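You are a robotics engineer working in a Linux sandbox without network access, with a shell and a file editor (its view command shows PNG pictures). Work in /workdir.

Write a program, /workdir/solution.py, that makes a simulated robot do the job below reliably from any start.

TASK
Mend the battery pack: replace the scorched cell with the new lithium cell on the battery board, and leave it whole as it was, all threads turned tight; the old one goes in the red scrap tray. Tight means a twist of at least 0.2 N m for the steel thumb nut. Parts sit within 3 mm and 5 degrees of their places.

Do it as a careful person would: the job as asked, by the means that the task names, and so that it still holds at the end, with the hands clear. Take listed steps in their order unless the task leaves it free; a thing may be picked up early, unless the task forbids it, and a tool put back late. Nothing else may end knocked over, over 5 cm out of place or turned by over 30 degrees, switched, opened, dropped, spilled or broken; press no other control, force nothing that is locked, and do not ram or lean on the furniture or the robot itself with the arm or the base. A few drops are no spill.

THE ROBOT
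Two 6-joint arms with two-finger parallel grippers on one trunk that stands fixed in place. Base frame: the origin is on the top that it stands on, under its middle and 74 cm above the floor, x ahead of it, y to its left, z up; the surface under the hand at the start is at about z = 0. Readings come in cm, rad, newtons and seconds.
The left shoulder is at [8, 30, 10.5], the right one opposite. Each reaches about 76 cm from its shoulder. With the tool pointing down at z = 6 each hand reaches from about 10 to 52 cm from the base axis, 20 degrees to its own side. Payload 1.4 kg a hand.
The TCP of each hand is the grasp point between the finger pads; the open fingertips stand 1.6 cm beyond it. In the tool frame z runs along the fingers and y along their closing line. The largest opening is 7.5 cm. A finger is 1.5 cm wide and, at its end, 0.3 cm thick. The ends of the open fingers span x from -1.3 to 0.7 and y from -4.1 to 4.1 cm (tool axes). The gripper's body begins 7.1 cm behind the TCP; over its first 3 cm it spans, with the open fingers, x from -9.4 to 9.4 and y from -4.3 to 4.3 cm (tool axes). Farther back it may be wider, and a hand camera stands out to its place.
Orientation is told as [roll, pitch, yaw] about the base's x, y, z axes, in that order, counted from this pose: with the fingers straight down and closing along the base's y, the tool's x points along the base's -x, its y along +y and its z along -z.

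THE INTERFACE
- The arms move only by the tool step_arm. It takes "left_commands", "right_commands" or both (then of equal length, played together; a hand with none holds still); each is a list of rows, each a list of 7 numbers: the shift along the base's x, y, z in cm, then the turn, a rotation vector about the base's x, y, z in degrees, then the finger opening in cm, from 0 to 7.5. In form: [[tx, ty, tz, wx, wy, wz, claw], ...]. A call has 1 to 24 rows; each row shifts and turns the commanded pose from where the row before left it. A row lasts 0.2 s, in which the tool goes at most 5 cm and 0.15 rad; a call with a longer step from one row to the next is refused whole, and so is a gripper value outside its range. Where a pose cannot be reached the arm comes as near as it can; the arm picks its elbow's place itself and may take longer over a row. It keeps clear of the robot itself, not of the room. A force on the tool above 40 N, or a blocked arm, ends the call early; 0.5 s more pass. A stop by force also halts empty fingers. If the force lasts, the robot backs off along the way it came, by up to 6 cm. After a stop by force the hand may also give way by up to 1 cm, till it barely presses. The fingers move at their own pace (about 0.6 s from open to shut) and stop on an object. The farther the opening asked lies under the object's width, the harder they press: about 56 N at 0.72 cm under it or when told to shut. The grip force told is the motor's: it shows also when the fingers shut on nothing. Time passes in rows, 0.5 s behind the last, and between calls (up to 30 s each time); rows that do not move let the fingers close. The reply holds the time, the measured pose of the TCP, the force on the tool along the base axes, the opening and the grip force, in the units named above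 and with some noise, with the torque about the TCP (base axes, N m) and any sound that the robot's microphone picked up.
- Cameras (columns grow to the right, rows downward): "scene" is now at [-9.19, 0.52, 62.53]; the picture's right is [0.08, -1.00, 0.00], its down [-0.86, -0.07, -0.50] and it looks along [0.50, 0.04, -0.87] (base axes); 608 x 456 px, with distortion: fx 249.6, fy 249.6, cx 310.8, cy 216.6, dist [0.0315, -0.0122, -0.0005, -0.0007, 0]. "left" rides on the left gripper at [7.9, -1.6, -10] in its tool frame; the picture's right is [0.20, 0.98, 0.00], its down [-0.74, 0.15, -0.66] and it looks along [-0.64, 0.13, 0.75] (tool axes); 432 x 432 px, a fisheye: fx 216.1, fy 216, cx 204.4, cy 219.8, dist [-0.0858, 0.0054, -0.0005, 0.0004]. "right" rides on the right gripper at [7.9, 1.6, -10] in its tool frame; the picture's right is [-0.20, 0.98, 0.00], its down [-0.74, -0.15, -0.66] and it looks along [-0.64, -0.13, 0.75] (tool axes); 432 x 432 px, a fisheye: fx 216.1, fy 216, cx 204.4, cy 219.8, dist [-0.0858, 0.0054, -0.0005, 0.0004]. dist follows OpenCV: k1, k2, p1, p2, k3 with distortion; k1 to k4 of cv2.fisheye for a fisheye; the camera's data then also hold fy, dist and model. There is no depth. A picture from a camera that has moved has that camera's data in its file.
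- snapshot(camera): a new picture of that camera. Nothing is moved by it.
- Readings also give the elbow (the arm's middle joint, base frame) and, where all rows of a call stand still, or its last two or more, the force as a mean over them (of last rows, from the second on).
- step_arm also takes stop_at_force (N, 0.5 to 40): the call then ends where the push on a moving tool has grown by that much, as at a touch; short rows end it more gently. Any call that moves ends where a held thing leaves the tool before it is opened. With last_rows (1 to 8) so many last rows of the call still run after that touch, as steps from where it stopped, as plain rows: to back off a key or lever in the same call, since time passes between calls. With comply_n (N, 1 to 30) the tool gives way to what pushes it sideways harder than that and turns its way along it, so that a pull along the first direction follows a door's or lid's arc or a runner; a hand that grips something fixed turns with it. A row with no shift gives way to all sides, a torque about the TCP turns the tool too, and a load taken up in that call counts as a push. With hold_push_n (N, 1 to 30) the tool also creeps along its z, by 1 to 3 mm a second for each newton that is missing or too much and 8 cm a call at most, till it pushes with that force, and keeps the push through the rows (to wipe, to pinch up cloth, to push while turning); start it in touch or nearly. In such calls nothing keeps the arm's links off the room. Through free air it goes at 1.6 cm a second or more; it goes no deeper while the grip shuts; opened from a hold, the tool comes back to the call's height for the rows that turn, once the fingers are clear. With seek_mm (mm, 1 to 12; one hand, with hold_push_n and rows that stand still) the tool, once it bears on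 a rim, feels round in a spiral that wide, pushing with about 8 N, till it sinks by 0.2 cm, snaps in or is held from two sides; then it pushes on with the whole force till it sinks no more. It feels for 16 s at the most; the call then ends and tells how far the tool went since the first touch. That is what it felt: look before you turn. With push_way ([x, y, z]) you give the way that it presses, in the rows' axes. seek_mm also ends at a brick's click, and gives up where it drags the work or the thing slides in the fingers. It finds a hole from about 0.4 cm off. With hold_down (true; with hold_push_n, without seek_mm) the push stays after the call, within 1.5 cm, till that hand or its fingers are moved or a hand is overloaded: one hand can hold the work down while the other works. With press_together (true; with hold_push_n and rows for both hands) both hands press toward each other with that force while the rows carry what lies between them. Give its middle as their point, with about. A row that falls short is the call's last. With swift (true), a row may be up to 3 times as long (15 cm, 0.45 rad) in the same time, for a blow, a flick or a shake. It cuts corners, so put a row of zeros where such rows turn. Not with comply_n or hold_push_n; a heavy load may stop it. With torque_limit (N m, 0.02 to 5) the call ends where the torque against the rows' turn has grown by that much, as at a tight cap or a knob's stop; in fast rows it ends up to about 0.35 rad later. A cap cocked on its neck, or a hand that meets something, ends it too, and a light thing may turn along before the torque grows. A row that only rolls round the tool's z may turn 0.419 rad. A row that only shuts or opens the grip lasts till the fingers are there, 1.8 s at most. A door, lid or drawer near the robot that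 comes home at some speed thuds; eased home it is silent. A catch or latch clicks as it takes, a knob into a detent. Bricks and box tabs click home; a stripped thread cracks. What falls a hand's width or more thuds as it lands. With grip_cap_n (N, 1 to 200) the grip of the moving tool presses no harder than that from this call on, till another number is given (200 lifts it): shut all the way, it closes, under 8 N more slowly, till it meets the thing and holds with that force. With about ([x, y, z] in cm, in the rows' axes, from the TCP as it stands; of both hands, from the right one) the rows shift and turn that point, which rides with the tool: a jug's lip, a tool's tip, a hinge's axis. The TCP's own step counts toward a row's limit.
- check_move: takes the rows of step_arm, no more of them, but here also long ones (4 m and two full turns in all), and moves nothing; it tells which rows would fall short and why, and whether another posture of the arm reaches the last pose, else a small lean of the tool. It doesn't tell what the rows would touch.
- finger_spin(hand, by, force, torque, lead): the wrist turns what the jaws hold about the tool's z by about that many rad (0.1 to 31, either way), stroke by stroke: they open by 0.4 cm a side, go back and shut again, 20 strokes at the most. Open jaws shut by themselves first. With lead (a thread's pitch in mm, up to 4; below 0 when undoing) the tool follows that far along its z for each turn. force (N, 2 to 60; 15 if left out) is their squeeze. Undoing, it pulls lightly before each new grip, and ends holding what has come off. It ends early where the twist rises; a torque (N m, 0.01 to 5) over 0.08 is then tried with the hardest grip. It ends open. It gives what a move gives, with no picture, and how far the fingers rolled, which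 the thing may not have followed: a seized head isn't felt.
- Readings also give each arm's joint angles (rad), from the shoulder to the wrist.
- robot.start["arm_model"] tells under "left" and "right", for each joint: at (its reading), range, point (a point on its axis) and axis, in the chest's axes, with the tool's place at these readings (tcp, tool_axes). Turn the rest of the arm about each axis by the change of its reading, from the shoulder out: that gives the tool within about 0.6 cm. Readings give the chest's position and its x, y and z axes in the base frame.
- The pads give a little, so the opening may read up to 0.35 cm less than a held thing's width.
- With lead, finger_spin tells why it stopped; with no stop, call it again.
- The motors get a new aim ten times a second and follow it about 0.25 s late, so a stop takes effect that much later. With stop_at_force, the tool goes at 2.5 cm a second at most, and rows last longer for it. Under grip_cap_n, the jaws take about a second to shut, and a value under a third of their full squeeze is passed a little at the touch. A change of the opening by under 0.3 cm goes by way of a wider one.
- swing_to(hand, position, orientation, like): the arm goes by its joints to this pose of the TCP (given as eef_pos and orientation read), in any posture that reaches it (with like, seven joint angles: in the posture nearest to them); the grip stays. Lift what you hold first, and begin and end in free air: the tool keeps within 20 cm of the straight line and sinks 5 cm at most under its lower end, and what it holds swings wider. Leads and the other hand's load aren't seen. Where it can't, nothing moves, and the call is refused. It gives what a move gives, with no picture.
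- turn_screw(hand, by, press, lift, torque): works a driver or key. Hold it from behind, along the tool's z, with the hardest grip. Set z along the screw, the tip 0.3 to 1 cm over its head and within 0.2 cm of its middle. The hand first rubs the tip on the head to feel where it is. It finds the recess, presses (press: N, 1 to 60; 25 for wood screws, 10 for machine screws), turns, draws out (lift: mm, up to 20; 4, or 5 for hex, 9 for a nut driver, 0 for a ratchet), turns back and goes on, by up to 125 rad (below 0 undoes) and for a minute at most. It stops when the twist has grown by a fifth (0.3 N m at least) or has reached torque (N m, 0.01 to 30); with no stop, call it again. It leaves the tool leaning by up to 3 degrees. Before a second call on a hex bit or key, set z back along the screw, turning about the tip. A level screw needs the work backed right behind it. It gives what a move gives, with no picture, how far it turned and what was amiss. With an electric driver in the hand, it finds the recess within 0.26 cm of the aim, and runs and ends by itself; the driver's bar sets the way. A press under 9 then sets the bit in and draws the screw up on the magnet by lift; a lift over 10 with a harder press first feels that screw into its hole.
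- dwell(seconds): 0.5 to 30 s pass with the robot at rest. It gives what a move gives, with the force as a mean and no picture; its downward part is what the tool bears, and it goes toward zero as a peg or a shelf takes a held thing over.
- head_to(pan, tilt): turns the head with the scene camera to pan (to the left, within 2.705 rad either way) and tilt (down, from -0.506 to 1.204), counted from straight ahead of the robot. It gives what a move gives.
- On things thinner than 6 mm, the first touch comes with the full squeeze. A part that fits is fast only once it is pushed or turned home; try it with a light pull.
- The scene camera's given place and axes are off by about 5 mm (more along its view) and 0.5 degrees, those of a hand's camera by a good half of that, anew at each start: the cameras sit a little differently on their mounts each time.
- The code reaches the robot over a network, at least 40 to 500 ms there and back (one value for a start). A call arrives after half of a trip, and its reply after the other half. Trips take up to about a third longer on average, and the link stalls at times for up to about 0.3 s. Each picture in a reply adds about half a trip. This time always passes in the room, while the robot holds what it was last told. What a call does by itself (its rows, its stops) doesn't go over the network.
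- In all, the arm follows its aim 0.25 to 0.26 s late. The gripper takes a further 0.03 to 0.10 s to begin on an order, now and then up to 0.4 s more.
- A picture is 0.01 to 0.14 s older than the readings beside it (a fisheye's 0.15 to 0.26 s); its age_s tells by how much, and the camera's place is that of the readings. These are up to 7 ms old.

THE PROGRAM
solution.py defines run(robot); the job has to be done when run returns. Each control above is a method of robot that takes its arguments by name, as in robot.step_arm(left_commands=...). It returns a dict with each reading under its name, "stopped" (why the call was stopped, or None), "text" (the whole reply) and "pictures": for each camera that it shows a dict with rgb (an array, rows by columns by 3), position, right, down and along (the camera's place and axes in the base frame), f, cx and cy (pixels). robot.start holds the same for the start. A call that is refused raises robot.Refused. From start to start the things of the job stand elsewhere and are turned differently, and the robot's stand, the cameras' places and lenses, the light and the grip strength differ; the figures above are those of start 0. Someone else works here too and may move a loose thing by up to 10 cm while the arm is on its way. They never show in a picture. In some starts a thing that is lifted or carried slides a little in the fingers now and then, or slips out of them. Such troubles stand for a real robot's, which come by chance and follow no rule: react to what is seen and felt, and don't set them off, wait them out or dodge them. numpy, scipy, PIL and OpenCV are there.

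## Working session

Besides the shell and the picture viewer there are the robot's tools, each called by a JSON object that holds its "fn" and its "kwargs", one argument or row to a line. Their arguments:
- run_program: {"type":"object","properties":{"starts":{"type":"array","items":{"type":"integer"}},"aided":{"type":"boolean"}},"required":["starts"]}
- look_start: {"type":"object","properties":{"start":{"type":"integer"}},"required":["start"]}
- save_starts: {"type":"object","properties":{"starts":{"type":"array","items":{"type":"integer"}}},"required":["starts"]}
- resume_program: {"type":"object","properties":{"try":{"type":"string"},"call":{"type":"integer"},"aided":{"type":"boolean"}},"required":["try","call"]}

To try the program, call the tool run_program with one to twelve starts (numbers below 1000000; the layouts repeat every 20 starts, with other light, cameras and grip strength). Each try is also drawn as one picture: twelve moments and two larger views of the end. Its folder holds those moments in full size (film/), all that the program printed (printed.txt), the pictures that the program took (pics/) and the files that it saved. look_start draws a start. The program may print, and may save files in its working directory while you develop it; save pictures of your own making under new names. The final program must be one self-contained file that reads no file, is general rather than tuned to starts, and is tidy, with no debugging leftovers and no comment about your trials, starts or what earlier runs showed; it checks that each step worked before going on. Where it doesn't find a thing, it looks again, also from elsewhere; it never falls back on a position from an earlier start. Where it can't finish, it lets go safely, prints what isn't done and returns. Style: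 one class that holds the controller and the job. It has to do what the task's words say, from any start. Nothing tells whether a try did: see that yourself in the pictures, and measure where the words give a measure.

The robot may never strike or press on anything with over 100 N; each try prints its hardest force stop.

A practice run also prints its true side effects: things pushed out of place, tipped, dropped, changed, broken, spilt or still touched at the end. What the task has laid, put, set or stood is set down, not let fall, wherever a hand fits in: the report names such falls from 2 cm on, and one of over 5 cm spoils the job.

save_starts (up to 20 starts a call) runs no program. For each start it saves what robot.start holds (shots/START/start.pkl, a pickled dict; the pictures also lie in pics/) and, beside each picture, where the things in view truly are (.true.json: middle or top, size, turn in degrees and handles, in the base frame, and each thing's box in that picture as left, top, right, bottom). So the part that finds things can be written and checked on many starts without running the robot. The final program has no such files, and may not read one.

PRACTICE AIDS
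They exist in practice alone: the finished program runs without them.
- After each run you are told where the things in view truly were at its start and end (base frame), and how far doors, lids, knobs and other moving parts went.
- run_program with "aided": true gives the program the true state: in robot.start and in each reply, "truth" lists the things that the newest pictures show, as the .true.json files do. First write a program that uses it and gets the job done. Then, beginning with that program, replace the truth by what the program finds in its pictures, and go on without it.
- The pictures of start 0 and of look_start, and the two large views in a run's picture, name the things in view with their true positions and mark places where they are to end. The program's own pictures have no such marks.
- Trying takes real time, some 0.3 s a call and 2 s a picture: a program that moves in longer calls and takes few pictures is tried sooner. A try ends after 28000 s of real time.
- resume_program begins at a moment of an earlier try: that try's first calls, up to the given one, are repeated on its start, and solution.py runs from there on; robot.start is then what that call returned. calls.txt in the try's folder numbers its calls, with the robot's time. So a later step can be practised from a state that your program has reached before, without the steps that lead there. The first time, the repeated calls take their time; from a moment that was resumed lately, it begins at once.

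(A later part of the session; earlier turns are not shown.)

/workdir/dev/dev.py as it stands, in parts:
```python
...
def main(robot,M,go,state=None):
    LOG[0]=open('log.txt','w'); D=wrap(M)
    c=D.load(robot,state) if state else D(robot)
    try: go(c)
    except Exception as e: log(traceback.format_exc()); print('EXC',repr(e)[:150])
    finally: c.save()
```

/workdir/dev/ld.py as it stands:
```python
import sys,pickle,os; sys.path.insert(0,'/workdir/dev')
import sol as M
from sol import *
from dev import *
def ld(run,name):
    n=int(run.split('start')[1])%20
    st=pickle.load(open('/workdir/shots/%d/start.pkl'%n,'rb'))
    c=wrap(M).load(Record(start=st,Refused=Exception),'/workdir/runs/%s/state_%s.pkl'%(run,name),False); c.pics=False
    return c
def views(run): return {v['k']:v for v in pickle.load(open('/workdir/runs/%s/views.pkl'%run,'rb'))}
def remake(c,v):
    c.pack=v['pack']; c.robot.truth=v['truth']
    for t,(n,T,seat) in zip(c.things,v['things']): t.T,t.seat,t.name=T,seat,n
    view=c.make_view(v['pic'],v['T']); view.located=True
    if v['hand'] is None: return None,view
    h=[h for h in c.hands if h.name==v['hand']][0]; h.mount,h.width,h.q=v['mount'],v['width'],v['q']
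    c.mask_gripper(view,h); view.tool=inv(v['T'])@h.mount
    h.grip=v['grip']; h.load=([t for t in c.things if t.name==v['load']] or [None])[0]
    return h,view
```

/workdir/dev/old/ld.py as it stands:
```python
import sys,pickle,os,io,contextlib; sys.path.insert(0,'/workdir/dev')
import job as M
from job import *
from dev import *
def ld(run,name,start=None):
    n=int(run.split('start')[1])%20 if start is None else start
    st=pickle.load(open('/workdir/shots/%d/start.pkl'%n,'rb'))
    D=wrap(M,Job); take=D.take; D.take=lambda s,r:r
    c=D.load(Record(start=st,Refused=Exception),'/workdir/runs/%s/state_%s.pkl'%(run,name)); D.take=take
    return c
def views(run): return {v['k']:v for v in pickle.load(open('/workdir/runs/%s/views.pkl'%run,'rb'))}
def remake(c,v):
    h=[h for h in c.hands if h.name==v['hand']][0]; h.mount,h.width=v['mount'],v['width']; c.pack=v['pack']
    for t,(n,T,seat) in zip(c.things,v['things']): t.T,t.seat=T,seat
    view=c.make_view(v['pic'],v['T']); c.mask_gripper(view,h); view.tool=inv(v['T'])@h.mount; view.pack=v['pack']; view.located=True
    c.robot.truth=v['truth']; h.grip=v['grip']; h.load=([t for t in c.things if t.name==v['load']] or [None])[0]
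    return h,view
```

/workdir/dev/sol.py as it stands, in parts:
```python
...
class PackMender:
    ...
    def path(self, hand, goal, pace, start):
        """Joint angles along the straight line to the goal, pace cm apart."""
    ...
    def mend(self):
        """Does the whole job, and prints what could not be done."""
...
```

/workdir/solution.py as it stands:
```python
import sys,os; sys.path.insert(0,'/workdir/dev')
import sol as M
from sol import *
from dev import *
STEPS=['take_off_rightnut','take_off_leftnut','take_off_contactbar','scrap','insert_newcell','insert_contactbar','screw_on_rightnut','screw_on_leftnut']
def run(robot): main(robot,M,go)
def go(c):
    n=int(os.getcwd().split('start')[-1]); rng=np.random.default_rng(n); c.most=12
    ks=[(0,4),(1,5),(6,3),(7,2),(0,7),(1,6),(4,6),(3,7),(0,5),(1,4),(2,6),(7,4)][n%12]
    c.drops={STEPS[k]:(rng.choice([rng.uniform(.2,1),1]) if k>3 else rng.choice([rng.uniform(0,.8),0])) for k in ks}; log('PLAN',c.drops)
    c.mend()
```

```bash
cd /workdir; sed -n 1480,1750p dev/sol.py; cat dev/dev.py
```

```text
        for way in (-1, 1):
            yaws = self.bearing(hand, p) + way * np.arange(STROKE / 2, .5, -.1)
            ends.append(next((yaw for yaw in yaws if self.reaches(hand, self.spin_pose(p, yaw + .05 * way))), yaws[-1]))
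        return ends

    def yaw(self, hand, near):
        return near + wrapped(yaw_of(self.where(hand)) - near)

    def sweep(self, hand, p, start, end, pivot=TIP, drift=(0, 0, 0), pace=.145, **options):
        """Turns the fingers about the upright through p, with shoulder and elbow at rest."""
        path, q, z = [], hand.q, apply(self.where(hand), pivot)[2]
        n = int(np.ceil(abs(end - start) / pace + .5))
        for s in (np.arange(n) + .5) / (n - .5):
            goal = self.spin_pose([*p[:2], z] + s * np.array(drift), start + s * (end - start), pivot)
            q = self.solve(hand, goal, q, wrist=True)
            path.append(q)
        return self.follow(hand, path, **options)

    def surround(self, hand, nut, yaw):
        """Brings the open fingers to both sides of a nut on its stud."""
        for _ in range(5):
            if not self.look(hand).shows_pack:
                self.move(hand, shift(z=1.8) @ self.where(hand), pace=1.)
                continue
            tips = self.tips_on(nut)
            goal, off = self.spin_pose(tips, yaw), tips - apply(self.where(hand), TIP)
            if norm(off[:2]) < .7 and abs(off[2]) < .6 and norm(gap(goal, self.where(hand))[3:5]) < .035:
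                left = self.trim(hand, TIP, tips, .07, 4)
                if norm(left[:2]) < .3 and abs(left[2]) < .3:
                    return
            if off[2] > -1.:
                self.move(hand, shift(z=1.8) @ self.where(hand), pace=1.)
            if norm(off[:2]) > .4:
                self.move(hand, shift(z=1.8) @ goal)
            self.move(hand, goal, pace=.6, still=3)
        raise RuntimeError(f'the fingers do not settle around the {nut.name}')

    def grip_nut(self, hand, nut, yaw, force):
        """Lets go, winds the wrist back to yaw and grips the nut anew."""
        for _ in range(3):
            if hand.claw < NUT_CLAW:
                self.rest(hand, NUT_CLAW)
                self.sweep(hand, self.tips_on(nut), self.yaw(hand, self.bearing(hand, nut.T[:3, 3])), yaw, still=2)
            self.surround(hand, nut, yaw)
            if self.shut(hand, 2 * NUT.half[0], force):
                return
        if hand.width < 1:
            nut.seat = nut.T = None
        raise RuntimeError(f'the {nut.name} cannot be gripped')

    def stroke(self, hand, nut, end, push=0, still=0, **options):
        """Turns the gripped nut, eases the pack back toward its place and counts the turns."""
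        tool, p = self.where(hand), nut.T[:3, 3]
        pivot = apply(inv(tool), [*p[:2], apply(tool, TIP)[2]]) * [1, 0, 1]
        drift = np.clip(.7 * (apply(self.pack_place, nut.place[:3, 3]) - p), -.6, .6) * [1, 1, 0]
        drift *= nut.turns < THREAD_TURNS - .35
        start = self.yaw(hand, self.bearing(hand, p))
        done = self.sweep(hand, apply(tool, pivot), start, end, pivot, drift * abs(end - start) / STROKE,
                          still=still, push=push, **options)
        self.set_turns(nut, nut.turns + (self.yaw(hand, self.bearing(hand, p)) - start) / (2 * np.pi))
        return done

    def set_turns(self, nut, turns):
        nut.turns = turns
        nut.seat = shift(z=THREAD_PITCH * np.clip(turns, 0, THREAD_TURNS)) @ nut.place
        nut.T = self.pack @ nut.seat

    def unscrew(self, nut):
        """Turns a nut off its stud and lifts it. The fingers let go only while the thread still holds it."""
        hand = self.by_distance(self.tips_on(nut))[0]
        low, high = self.spin_range(hand, nut)
        self.travel(hand, shift(z=2) @ self.spin_pose(self.tips_on(nut), low), claw=NUT_CLAW)
        last_grip = THREAD_TURNS - .25
        while nut.turns < THREAD_TURNS + 3:
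            last = nut.turns > last_grip - .1
            self.grip_nut(hand, nut, low, 200 if nut.turns < .3 else 25)
            if not self.stroke(hand, nut, high if last else min(high, low + (last_grip - nut.turns) * 2 * np.pi)):
                raise RuntimeError(f'the {nut.name} does not turn')
            if last:
                self.rest(hand, rows=2)
                if self.lift(hand, nut):
                    return hand
        raise RuntimeError(f'the {nut.name} does not come off')

    def start_thread(self, hand, nut):
        """Sets the held nut on its stud and turns it till the thread holds it against a pull."""
        low, high = self.spin_range(hand, nut)
        over = shift(z=STUD_TOP - BAR_TOP + .35) @ nut.place
        self.travel(hand, self.raised(hand, self.placings(NUT, hand.grip, self.pack @ over, [high])[0]))
        for x, y in AROUND[:4]:
            self.line_up(hand, shift(.12 * x, .12 * y) @ over, high)
            self.move(hand, shift(z=-.7) @ self.where(hand), pace=.2, push=0)
            self.press(hand, 4)
            self.set_turns(nut, THREAD_TURNS)
            self.stroke(hand, nut, low, push=4)
            self.rest(hand, rows=2)
            if self.press(hand, -6) < .6 or hand.force[2] < -5:
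                self.rest(hand, rows=2)
                hand.load = None
                return
            nut.seat = None
            self.travel(hand, self.raised(hand, self.placings(NUT, hand.grip, self.pack @ over, [high])[0]))
        raise RuntimeError(f'the thread does not take the {nut.name}')

    def screw_on(self, nut):
        """Runs a nut down its stud and turns it tight."""
        hand = self.by_distance(self.tips_on(nut))[0]
        low, high = self.spin_range(hand, nut)
        if nut.seat is None:
            self.start_thread(self.fetch(nut, self.pack @ nut.place, [(low + high) / 2], [hand]), nut)
        else:
            self.travel(hand, shift(z=2) @ self.spin_pose(self.tips_on(nut), high), claw=NUT_CLAW)
        for _ in range(20):
            self.grip_nut(hand, nut, high, 25)
            near = nut.turns < 1
            runs = self.stroke(hand, nut, low, push=6 * near, pace=.08 if near else .145, torque_limit=.15)
            snug = not runs or self.twist(hand) > .16
            self.rest(hand)
            if snug and nut.turns < 1 and self.tighten(hand, nut, (low + high) / 2 + .3):
                self.set_turns(nut, 0)
                return self.rise(hand)
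        raise RuntimeError(f'the {nut.name} does not get tight')

    def twist(self, hand):
        return -hand.moment @ hand.command[:3, 2]

    def tighten(self, hand, nut, yaw):
        """Bears down on a nut and turns it in small steps; returns whether it came to the twist of a tight one."""
        self.grip_nut(hand, nut, yaw, 200)
        self.press(hand, HOLD_DOWN)
        for end in self.yaw(hand, yaw) - .05 * np.arange(1, 17):
            self.stroke(hand, nut, end, push=HOLD_DOWN, still=3)
            twist = self.twist(hand)
            if twist > TWIST:
                break
        self.stroke(hand, nut, end + .015, still=1)
        self.play(hand, [hand.aim], NUT_CLAW)
        return twist > TWIST

    # ---------------------------------------------------------------- the job

    def find_board(self):
        """Looks for the board with the scene camera, if need be with the head turned."""
        for head in (None, (0., 1.05), (.3, 1.), (-.3, 1.), (0., .85), (0., 1.2)):
            if head:
                self.robot.head_to(pan=head[0], tilt=head[1])
            self.board = self.board_in(self.robot.snapshot(camera='scene')['pictures']['scene'])
            if self.board is not None:
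                return
        raise RuntimeError('the board is not to be seen')

    def warm_up(self):
        """Finds the board and the loose things on it, and lets each hand learn where it is."""
        if self.board is None:
            self.find_board()
        view = self.scene_view()
        for thing in (self.tray, self.new):
            thing.T = self.spot(view, thing)
        for hand in self.hands:
            for x, y in ((-2, 14), (-4, 18), (0, 10)):
                p = np.array([x, y * hand.side, 16.])
                self.travel(hand, tool_pose(p, self.bearing(hand, p) / 2, .2), claw=7.5)
                if self.calibrate(hand):
                    break
            else:
                raise RuntimeError(f'the {hand.name} camera does not make out the board')
        self.pack_place = self.pack
        for thing in (self.new, self.tray):
            if thing.T is None:
                self.seek(thing)

    def in_tray(self):
        """The pose of the scorched cell in the middle of the tray, upright or on its side as it is now."""
        rest = tilted(-np.sign(self.old.T[2, 0]) * np.pi / 2 * lies(CELL, self.old.T))
        return shift(*self.tray.T[:2, 3], TRAY_FLOOR + height(CELL, rest)) @ rest

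    def scrapped(self):
        return (abs(apply(inv(self.tray.T), self.old.T[:3, 3])) < [3.5, 5, 2.6]).all()

    def scrap(self):
        """Sets the scorched cell down in the tray."""
        cell = self.old
        self.empty_hands()
        for thing in (self.tray, cell):
            if thing.T is None:
                self.seek(thing)
        if self.scrapped():
            return
        hand = self.fetch(cell, self.in_tray())
        for _ in range(4):
            planned = self.tray.T
            tool = self.choose(hand, self.placings(CELL, hand.grip, self.in_tray(), ALL_YAWS), 4., cell)
            if tool is None:
                raise RuntimeError('the tray is out of reach')
            self.travel(hand, self.raised(hand, tool))
            view = self.look(hand)
            self.check_hold(hand, view)
            seen = self.spot(view, self.tray)
            if seen is not None:
                self.tray.T = seen
            elif not self.still_there(view, self.tray):
                self.seek(self.tray)
            if norm(gap(self.tray.T, planned)[:3]) < 1.:
                self.set_down(hand, tool @ hand.grip)
                if not self.still_there(self.look(hand), cell):
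                    self.seek(cell)
                if self.scrapped():
                    return
                raise RuntimeError('the scorched cell is not in the tray')
        raise RuntimeError('the tray does not stay in one place')

    def take_off(self, thing):
        """Takes a nut or the bar off the pack and lays it on the mat."""
        self.empty_hands()
        if thing.T is None:
            self.seek(thing)
        if thing.T[2, 3] > 5:
            self.park(self.unscrew(thing) if thing.kind is NUT and thing.seat is not None else self.fetch(thing))

    def back_off(self):
        """Opens the fingers that carry nothing and takes the hands away."""
        for hand in self.hands:
            if hand.load is None and hand.claw < 1:
                self.rest(hand)
                self.rest(hand, min(7.5, hand.width + 1.6))
            if hand.away:
                self.rise(hand)
        self.make_way(None)

    def attempt(self, step, *things):
        """Does a step, and begins it anew after a trouble. Returns the last trouble if it never worked."""
        trouble = None
        for _ in range(6):
            try:
                if trouble and self.board is not None:
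                    self.back_off()
                    self.find_pack()
                return step(*things)
            except (RuntimeError, ValueError, self.robot.Refused) as error:
                trouble = error
        return trouble

    def withdraw(self):
        """Sets down what the hands still hold and takes them away."""
        self.empty_hands()
        self.back_off()

    def mend(self):
        """Does the whole job, and prints what could not be done."""
        steps = [('find the things', self.warm_up), ('find the scorched cell', self.find_scorched),
                 *[(f'take off the {thing.name}', self.take_off, thing) for thing in (*self.nuts, self.bar)],
                 ('put the scorched cell in the tray', self.scrap),
                 ('put in the new cell', self.insert, self.new, SLOT_RIM - SLOT_FLOOR),
                 ('put back the contact bar', self.insert, self.bar, STUD_TOP - POST_TOP),
                 *[(f'screw on the {nut.name}', self.screw_on, nut) for nut in self.nuts]]
        while steps:
            what, *step = steps.pop(0)
            trouble = self.attempt(*step)
            if trouble:
                print(f'Not done: {what} ({trouble}).')
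                break
        for what, *_ in steps:
            print(f'Not done: {what}.')
        trouble = self.attempt(self.withdraw)
        if trouble:
            print(f'Not done: take the hands away ({trouble}).')


def run(robot):
    PackMender(robot).mend()
import sys,pickle,time,os,traceback,numpy as np,cv2
sys.path.insert(0,'/workdir/dev')
np.set_printoptions(suppress=True,linewidth=250,precision=2)
LOG=[sys.stdout]
def log(*a): print(*a,file=LOG[0],flush=True)
def draw(M,view,fits,scale=2):
    im=view.pic['rgb'][:,:,::-1]; im=(255*(im/255.)**.7).astype(np.uint8)
    im=cv2.resize(im,None,fx=scale,fy=scale,interpolation=cv2.INTER_CUBIC)
    P=lambda u:tuple(np.round((u+.5)*scale-.5).astype(int).tolist())
    for f in fits:
        rows,(hit,across,found,seen)=f.dbg; at=M.project(view.pic,rows[:,:3]); e=((at-hit)*across).sum(1)
        for u in at[seen]: cv2.circle(im,P(u),1,(0,255,255),-1)
        for u,x in zip(hit[found],e[found]): cv2.circle(im,P(u),1,(0,255,0) if abs(x)<.8 else (0,0,255),-1)
    if view.pic['model']=='fisheye': im=im[::-1,::-1]
    return np.ascontiguousarray(im)
class Spy:
    def __init__(s,robot):
        s.r=robot; s.start=robot.start; s.Refused=robot.Refused; s.n=0; s.last=robot.start; s.truth=robot.start.get('truth'); s.t0=time.time(); s.tn=0
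    def __getattr__(s,name):
        def f(**k):
            r=getattr(s.r,name)(**k); s.n+=1
            if r.get('truth'): s.truth=r['truth']; s.tn=s.n
            if 'clock' in r and 'left_eef_pos' in r: s.last=r
            known=('clock','left_','right_','chest','head pan','taken')
            extra=[l for l in r['text'].split('\n') if not l.startswith(known) and 'joints allow' not in l and not l.startswith(('hardest press','stops so far','stopped in'))]
            opts={a:b for a,b in k.items() if 'commands' not in a}
            if name=='check_move':
                if 'every row' not in r['text']: log('   check_move',r['text'][:110])
            elif name not in('step_arm','snapshot','dwell') or (set(opts)-{'grip_cap_n','camera','seconds','torque_limit'}) or extra or r['stopped']:
                h=k.get('hand') or ('left' if 'left_commands' in k else 'right')
                log('   #%d %s %s | %s | %s | w %s g %s F %s M %s t %s'%(s.n,name,opts,r['stopped'],' / '.join(extra),r.get(h+'_gripper_width'),r.get(h+'_grip_force'),r.get(h+'_contact_force'),r.get(h+'_moment'),r.get('clock')))
            return r
        return f
def fmt(M,T):
    R=T[:3,:3]@M.TOOL_DOWN
    return '%s tilt %s yaw %.1f'%(T[:3,3],np.degrees(R[:2,2]).round(1),np.degrees(M.yaw_of(T)))
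def fmto(T):
    R=T[:3,:3]
    return '%s tilt %s%s yaw %.1f'%(T[:3,3],np.degrees(R[:2,2]).round(1),'' if R[2,2]>0 else ' FLIP',np.degrees(np.arctan2(R[1,0],R[0,0])))
def wrap(M):
    class D(M.PackMender):
        pics=True
        def __init__(s,robot):
            s.k=0; s.matches=[]; s.views=[]; s.fits=[]; s.moves=[]
            super().__init__(Spy(robot))
            t=[t for t in robot.start.get('truth') or [] if t['name']=='battery board']
            s.H=np.r_[np.subtract(t[0]['centre'][:2],[3,0]),0] if t else None
        def truth_of(s,thing,T):
            key={'new cell':'lithium cell','cell':'cell','scorched cell':'scorched','scrap tray':'red scrap','contact bar':'contact bar'}.get(thing.name,'nut')
            ts=[t for t in s.robot.truth or [] if key in t['name']]
            if not ts or s.H is None: return ''
            t=min(ts,key=lambda t:M.norm(np.array(t['centre'])-s.H-T[:3,3]))
            return 'ERR %s true yaw %s tilt %s'%(T[:3,3]-(np.array(t['centre'])-s.H),(t['yaw']+180)%180-90,t['tilt'])
        def find_edges(s,view,outline,reach):
            r=super().find_edges(view,outline,reach); s.edges=s.edges[-3:]+[(view,outline,r)]; return r
        def align(s,views,*a,**k):
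            s.edges=[]; f=super().align(views,*a,**k); E=[x for x in s.edges[-len(views):] if x[0] is views[0]]
            f.dbg=(np.vstack([x[1] for x in E]),[np.concatenate(z) for z in zip(*[x[2] for x in E])]); s.fits.append(f); return f
        def pic(s,name,view,fits):
            s.k+=1
            if s.pics: cv2.imwrite('d%03d_%s.jpg'%(s.k,name),draw(M,view,fits),[cv2.IMWRITE_JPEG_QUALITY,88])
        def look(s,hand,*a,**k):
            s.fits=[]; guess=s.where(hand); view=super().look(hand,*a,**k)
            fit=([f for f in s.fits if f.T is view.T] or [max(s.fits,key=lambda f:f.good)])[0]
            s.pic('look',view,[fit]); T=M.inv(fit.T)@hand.mount; g=M.gap(T,guess)
            log(' look',s.k,hand.name[0],fit.good,round(fit.share,2),'%d/%d'%fit.each[1],'LOST' if not view.located else '' if view.shows_pack else 'nopack','d',fit.doubt[:3].max().round(2),'off',g[:3],np.degrees(g[3:]).round(1),'pack',s.pack[:2,3],np.degrees(M.yaw_of(s.pack)).round(1),'TCP',fmt(M,T),'w',hand.width,'#',s.robot.n,'t',s.robot.last['clock'])
            s.views.append(dict(k=s.k,pic=view.pic,T=view.T,located=view.located,pack=s.pack,hand=hand.name,mount=hand.mount,width=hand.width,q=hand.q,truth=s.robot.truth,n=s.robot.n,grip=hand.grip,load=getattr(hand.load,'name',None),things=[(t.name,t.T,None if t.seat is None else t.seat.copy()) for t in s.things],H=s.H))
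            return view
        def scene_view(s):
            view=super().scene_view(); s.pic('scene',view,s.fits[-1:])
            s.views.append(dict(k=s.k,pic=view.pic,T=view.T,pack=s.pack,hand=None,truth=s.robot.truth,n=s.robot.n,things=[(t.name,t.T,None if t.seat is None else t.seat.copy()) for t in s.things],H=s.H))
            return view
        def calibrate(s,hand):
            r=super().calibrate(hand); f=s.fits[-1]; log('  fingers',r,f.good,round(f.share,2),f.x[:3]); return r
        def match(s,view,thing,T):
            f=super().match(view,thing,T); s.matches.append((view,f)); return f
        def find(s,views,thing,*a,**k):
            s.matches=[]; r=super().find(views,thing,*a,**k)
            for view in views: s.pic('find',view,sorted([f for v,f in s.matches if v is view],key=lambda f:f.merit)[-1:])
            log('   find',s.k,sys._getframe(1).f_code.co_name,thing.name,r is not None,[(int(f.good),round(float(f.merit),2)) for _,f in s.matches][:6],*([fmto(r),s.truth_of(thing,r)] if r is not None else [])); return r
        def check_hold(s,hand,view,*a,**k):
            s.fits=[]; old=hand.grip; r=super().check_hold(hand,view,*a,**k)
            fit=s.fits[0] if hand.grip is old else max(s.fits[1:],key=lambda f:f.share); s.pic('hold',view,[fit]); g=M.gap(hand.grip,old); T=view.tool@hand.grip
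            log('   hold',s.k,hand.load.name,r,[(int(f.good),round(float(f.share),2)) for f in s.fits][:6],'d',g[:3],np.degrees(g[3:]).round(1),fmto(T),s.truth_of(hand.load,T)); return r
        def play(s,hand,aims,claw=None,**o):
            q0=hand.q
            try: return super().play(hand,aims,claw,**o)
            finally: s.moves.append(dict(n=s.robot.n,hand=hand.name,q0=q0,aims=np.array(aims),q=hand.q,F=hand.force,M=hand.moment,sag=hand.sag,play=hand.play,caller=sys._getframe(1).f_code.co_name,J=s.chain(hand,hand.q)[1]))
        def trim(s,hand,point,goal,*a,**k):
            n=s.robot.n; off0=goal-M.apply(s.where(hand),point); r=super().trim(hand,point,goal,*a,**k); log('   trim',off0,'->',r,'in',s.robot.n-n); return r
        def press(s,hand,force):
            r=super().press(hand,force); log('   press',force,round(r,2),'F',hand.force,'#',s.robot.n); return r
        def above_place(s,hand):
            r=super().above_place(hand); T=hand.load.T; log('   above',round(r,2),'xy',(M.inv(s.pack@hand.load.place)@T)[:2,3],'F',hand.force,'#',s.robot.n); return r
        def stroke(s,hand,nut,end,*a,**k):
            r=super().stroke(hand,nut,end,*a,**k); log('   stroke',r,'turns %.2f'%nut.turns,'F',hand.force,'M',hand.moment,'w',hand.width,'g',hand.squeeze,'#',s.robot.n); return r
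        def attempt(s,step,*a):
            name=step.__name__+''.join('_'+t.name.replace(' ','') for t in a if hasattr(t,'name'))
            def st(*a):
                log('STEP',name,'#',s.robot.n,'t',s.robot.last['clock'])
                try: return step(*a)
                except (RuntimeError,ValueError) as e:
                    if isinstance(e,ValueError): log(traceback.format_exc())
                    log('TROUBLE',name,repr(e),'#',s.robot.n,'t',s.robot.last['clock']); s.tn=getattr(s,'tn',0)+1; s.dump('t%d'%s.tn)
                    if s.tn>getattr(s,'most',6): raise KeyError('too many troubles')
                    raise
            s.step=name; r=super().attempt(st,*a); s.dump(name); r=r and RuntimeError(str(r)); s.save(True); return r
        def tip_over(s,nut):
            log('TIP',fmto(nut.T),s.truth_of(nut,nut.T)); r=super().tip_over(nut); log('TIPPED',fmto(nut.T),s.truth_of(nut,nut.T)); return r
        def seek(s,thing):
            t=s.robot.last['clock']; r=super().seek(thing); log('SOUGHT',thing.name,fmto(thing.T),s.truth_of(thing,thing.T),'in',round(s.robot.last['clock']-t)); return r
        def check_seat(s,hand,thing):
            try: return super().check_seat(hand,thing)
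            finally: log('   seat',thing.name,round(s.fits[-1].share,2))
        def pick(s,hand,thing,grasp):
            log('PICK',thing.name,hand.name,'lean %.2f yaw %.0f'%(M.lean_of(grasp),np.degrees(M.yaw_of(grasp))),fmto(thing.T)); return super().pick(hand,thing,grasp)
        def set_down(s,hand,T):
            log('SET',hand.load.name,fmto(T)); return super().set_down(hand,T)
        def travel(s,hand,goal,claw=None):
            todo=getattr(s,'drops',{})
            if hand.load is not None and s.step in todo:
                f=todo.pop(s.step); s.make_way(hand); hand.away=True; route=s.route(hand,goal); thing=hand.load
                s.move(hand,*route[:max(1,int(round(f*len(route))))]); s.carry(hand); log('DROP',thing.name,fmto(thing.T))
                hand.load=None; s.rest(hand,5.,4); s.rest(hand,0.,2); thing.T=None
                raise RuntimeError('dropped on purpose')
            return super().travel(hand,goal,claw)
        def tighten(s,hand,nut,*a):
            t=nut.turns; r=super().tighten(hand,nut,*a); log('TIGHT',r,'turns %.2f %.2f'%(t,nut.turns)); return r
        def tr(s,*names):
            for t in s.robot.truth or []:
                if any(n in t['name'] for n in names): log('      truth',t['name'],np.array(t['centre'])-s.H,t['yaw'],t['tilt'])
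        def save(s,quiet=False):
            if quiet: return
            pickle.dump(s.views,open('views.pkl','wb')); pickle.dump(s.moves,open('moves.pkl','wb')); log('real time',round(time.time()-s.robot.t0),'cpu',round(time.process_time()),'sim',s.robot.last['clock'])
        def dump(s,name):
            d={k:v for k,v in s.__dict__.items() if k not in('robot','matches','views','fits','edges','moves')}
            d['kinds']=(M.NUT,M.CELL,M.BAR,M.TRAY)
            pickle.dump(d,open('state_%s.pkl'%name,'wb')); log('STATE',name,'at call',s.robot.n)
        @classmethod
        def load(cls,robot,path,live=True):
            s=cls.__new__(cls); s.__dict__.update(pickle.load(open(path,'rb'))); s.robot=Spy(robot); s.matches=[]; s.views=[]; s.fits=[]; s.moves=[]
            for t in s.things: t.kind=[n for o,n in zip(s.kinds,(M.NUT,M.CELL,M.BAR,M.TRAY)) if o is t.kind][0]
            for h in s.hands:
                if not hasattr(h,'sag'): h.sag,h.play=np.zeros(6),M.PLAY.copy()
            s.tray.name='scrap tray'
            if not hasattr(s,'old'): s.old=None
            for t in s.things:
                if not hasattr(t,'colour'): t.colour=t.kind.colour
            if not hasattr(s.bar,'place'):
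                s.bar.place=M.shift(z=9.2)
                for n,y in zip(s.nuts,(-6.8,6.8)): n.place=M.shift(0,y,10.4)
                for n,y in zip(s.cells,M.SLOT_Y): n.place=M.shift(0,y,5.45)
            if live: s.take(robot.start)
            return s
    return D
def main(robot,M,go,state=None):
    LOG[0]=open('log.txt','w'); D=wrap(M)
    c=D.load(robot,state) if state else D(robot)
    try: go(c)
    except Exception as e: log(traceback.format_exc()); print('EXC',repr(e)[:150])
    finally: c.save()
```

```bash
cd /workdir/dev; time python3 t25.py all 20 23 2>&1 | tail -20; cat stub_full.py; cat ../sum.sh; nproc
```

```text
start20 80 right right nut WRONG [-8.61  3.87  2.7 ] [(array([ -9.1, -14.2,   1.7]), 0)] eye [ -2. -13.  22.]
start20 92 left right nut WRONG [-9.52 19.22  2.7 ] [(array([ -9.1, -14.2,   1.7]), 0)] eye [-11.  22.  12.]
start23 21 right new cell MISS  [(array([-7.4, -6.2,  4.3]), 0)] eye [-10.  -9.  23.]
start23 72 right contact bar MISS  [(array([ -0.3, -32.9,   1.5]), 0)] eye [-19.  -7.  25.]
start23 84 right scorched cell MISS  [(array([ 0.8, 23.2,  4.7]), 0)] eye [ -2. -12.  16.]
start23 96 right right nut WRONG [-0.87  6.62 11.2 ] [(array([10.5, -7.5,  1.7]), 0)] eye [-13.   2.  16.]
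start23 96 right left nut WRONG [-0.87  6.62 11.2 ] [(array([9. , 0.1, 1.7]), 0)] eye [-13.   2.  16.]
start23 130 right right nut WRONG [-9.76 30.25  2.3 ] [(array([10.5, -7.5,  1.7]), 0)] eye [-13.   3.  25.]
start23 166 right right nut WRONG [-0.94  6.26 11.2 ] [(array([10.5, -7.5,  1.7]), 0)] eye [-14.   2.  16.]
start23 166 right left nut WRONG [-0.94  6.26 11.2 ] [(array([9. , 0.1, 1.7]), 0)] eye [-14.   2.  16.]
('bar', False) {'OK': 3, 'none': 10, 'MISS': 1} err 0.12 t 7.39 8.66
('bar', True) {'OK': 1} err 0.04 t 8.94 8.94
('new', False) {'none': 6, 'OK': 11, 'MISS': 1} err 0.12 t 0.55 0.63
('new', True) {'OK': 5} err 0.09 t 0.55 0.57
('nut', False) {'WRONG': 13, 'OK': 42} err 0.14 t 0.97 1.14
('nut', True) {'OK': 8} err 0.14 t 1.24 1.29
('sco', False) {'none': 19, 'OK': 4, 'MISS': 1} err 0.3 t 0.44 0.77
('sco', True) {'OK': 3} err 0.11 t 0.61 0.62
('tray', False) {'none': 10, 'OK': 3} err 0.33 t 0.33 0.57
('tray', True) {'OK': 7, 'MISS': 1} err 0.3 t 0.52 0.54
import sys,os; sys.path.insert(0,'/workdir/dev')
import sol as M
from sol import *
from dev import *
def run(robot): main(robot,M,go)
def go(c): c.mend()
#!/bin/bash
# sum.sh NNN : short summary of each start of a run
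for d in /workdir/runs/$1_start*; do
python3 - $d <<'P'
import sys,re
d=sys.argv[1]
try: L=open(d+'/log.txt').read().split('\n')
except Exception: print(d,'no log'); sys.exit()
out=[];step=''
cnt={}
for l in L:
    if l.startswith('STEP'): step=l.split()[1]
    if l.startswith('TROUBLE'): out.append('\n    '+re.sub(r'RuntimeError','',l[8:])[:130])
    if l.startswith('TIGHT'): out.append(l[6:])
    if 'LOST' in l: cnt['lost']=cnt.get('lost',0)+1
    if l.startswith('   hold') and 'False' in l: cnt['nohold']=cnt.get('nohold',0)+1
    if l.startswith('   above') and step.startswith('insert'): cnt[step[7:10]]=cnt.get(step[7:10],-2)+1
    if l.startswith('   press 4'): cnt[step[9:13]]=cnt.get(step[9:13],0)+1
    if re.match(r'\w+Error',l): out.append('\n    END '+l[:100])
    if l.startswith('real time'): out.append(l)
print(d.split('/')[-1],cnt,' | '.join(out))
P
done
2
real	3m31.179s
user	3m31.645s
sys	0m3.458s
```

```bash
cd /workdir; cat > build_log.sh <<'E'
#!/bin/bash
# solution.py = sol.py + logging wrapper, in one file
cd /workdir
{ cat dev/sol.py; echo; echo; echo "_M = Record(**globals())"; grep -v "sys.path.insert" dev/dev.py; cat <<'P'
def _go(c):
    c.most = 30
    c.mend()
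def run(robot): main(robot, _M, _go)
P
} > solution.py
python3 -c "import ast;ast.parse(open('/workdir/solution.py').read())"
E
chmod +x build_log.sh; ./build_log.sh; cp dev/sol.py dev/sol_029.py; python3 -c "import solution; print(solution.run)"
```

```text
<function run at 0x7f29b4addbc0>
```

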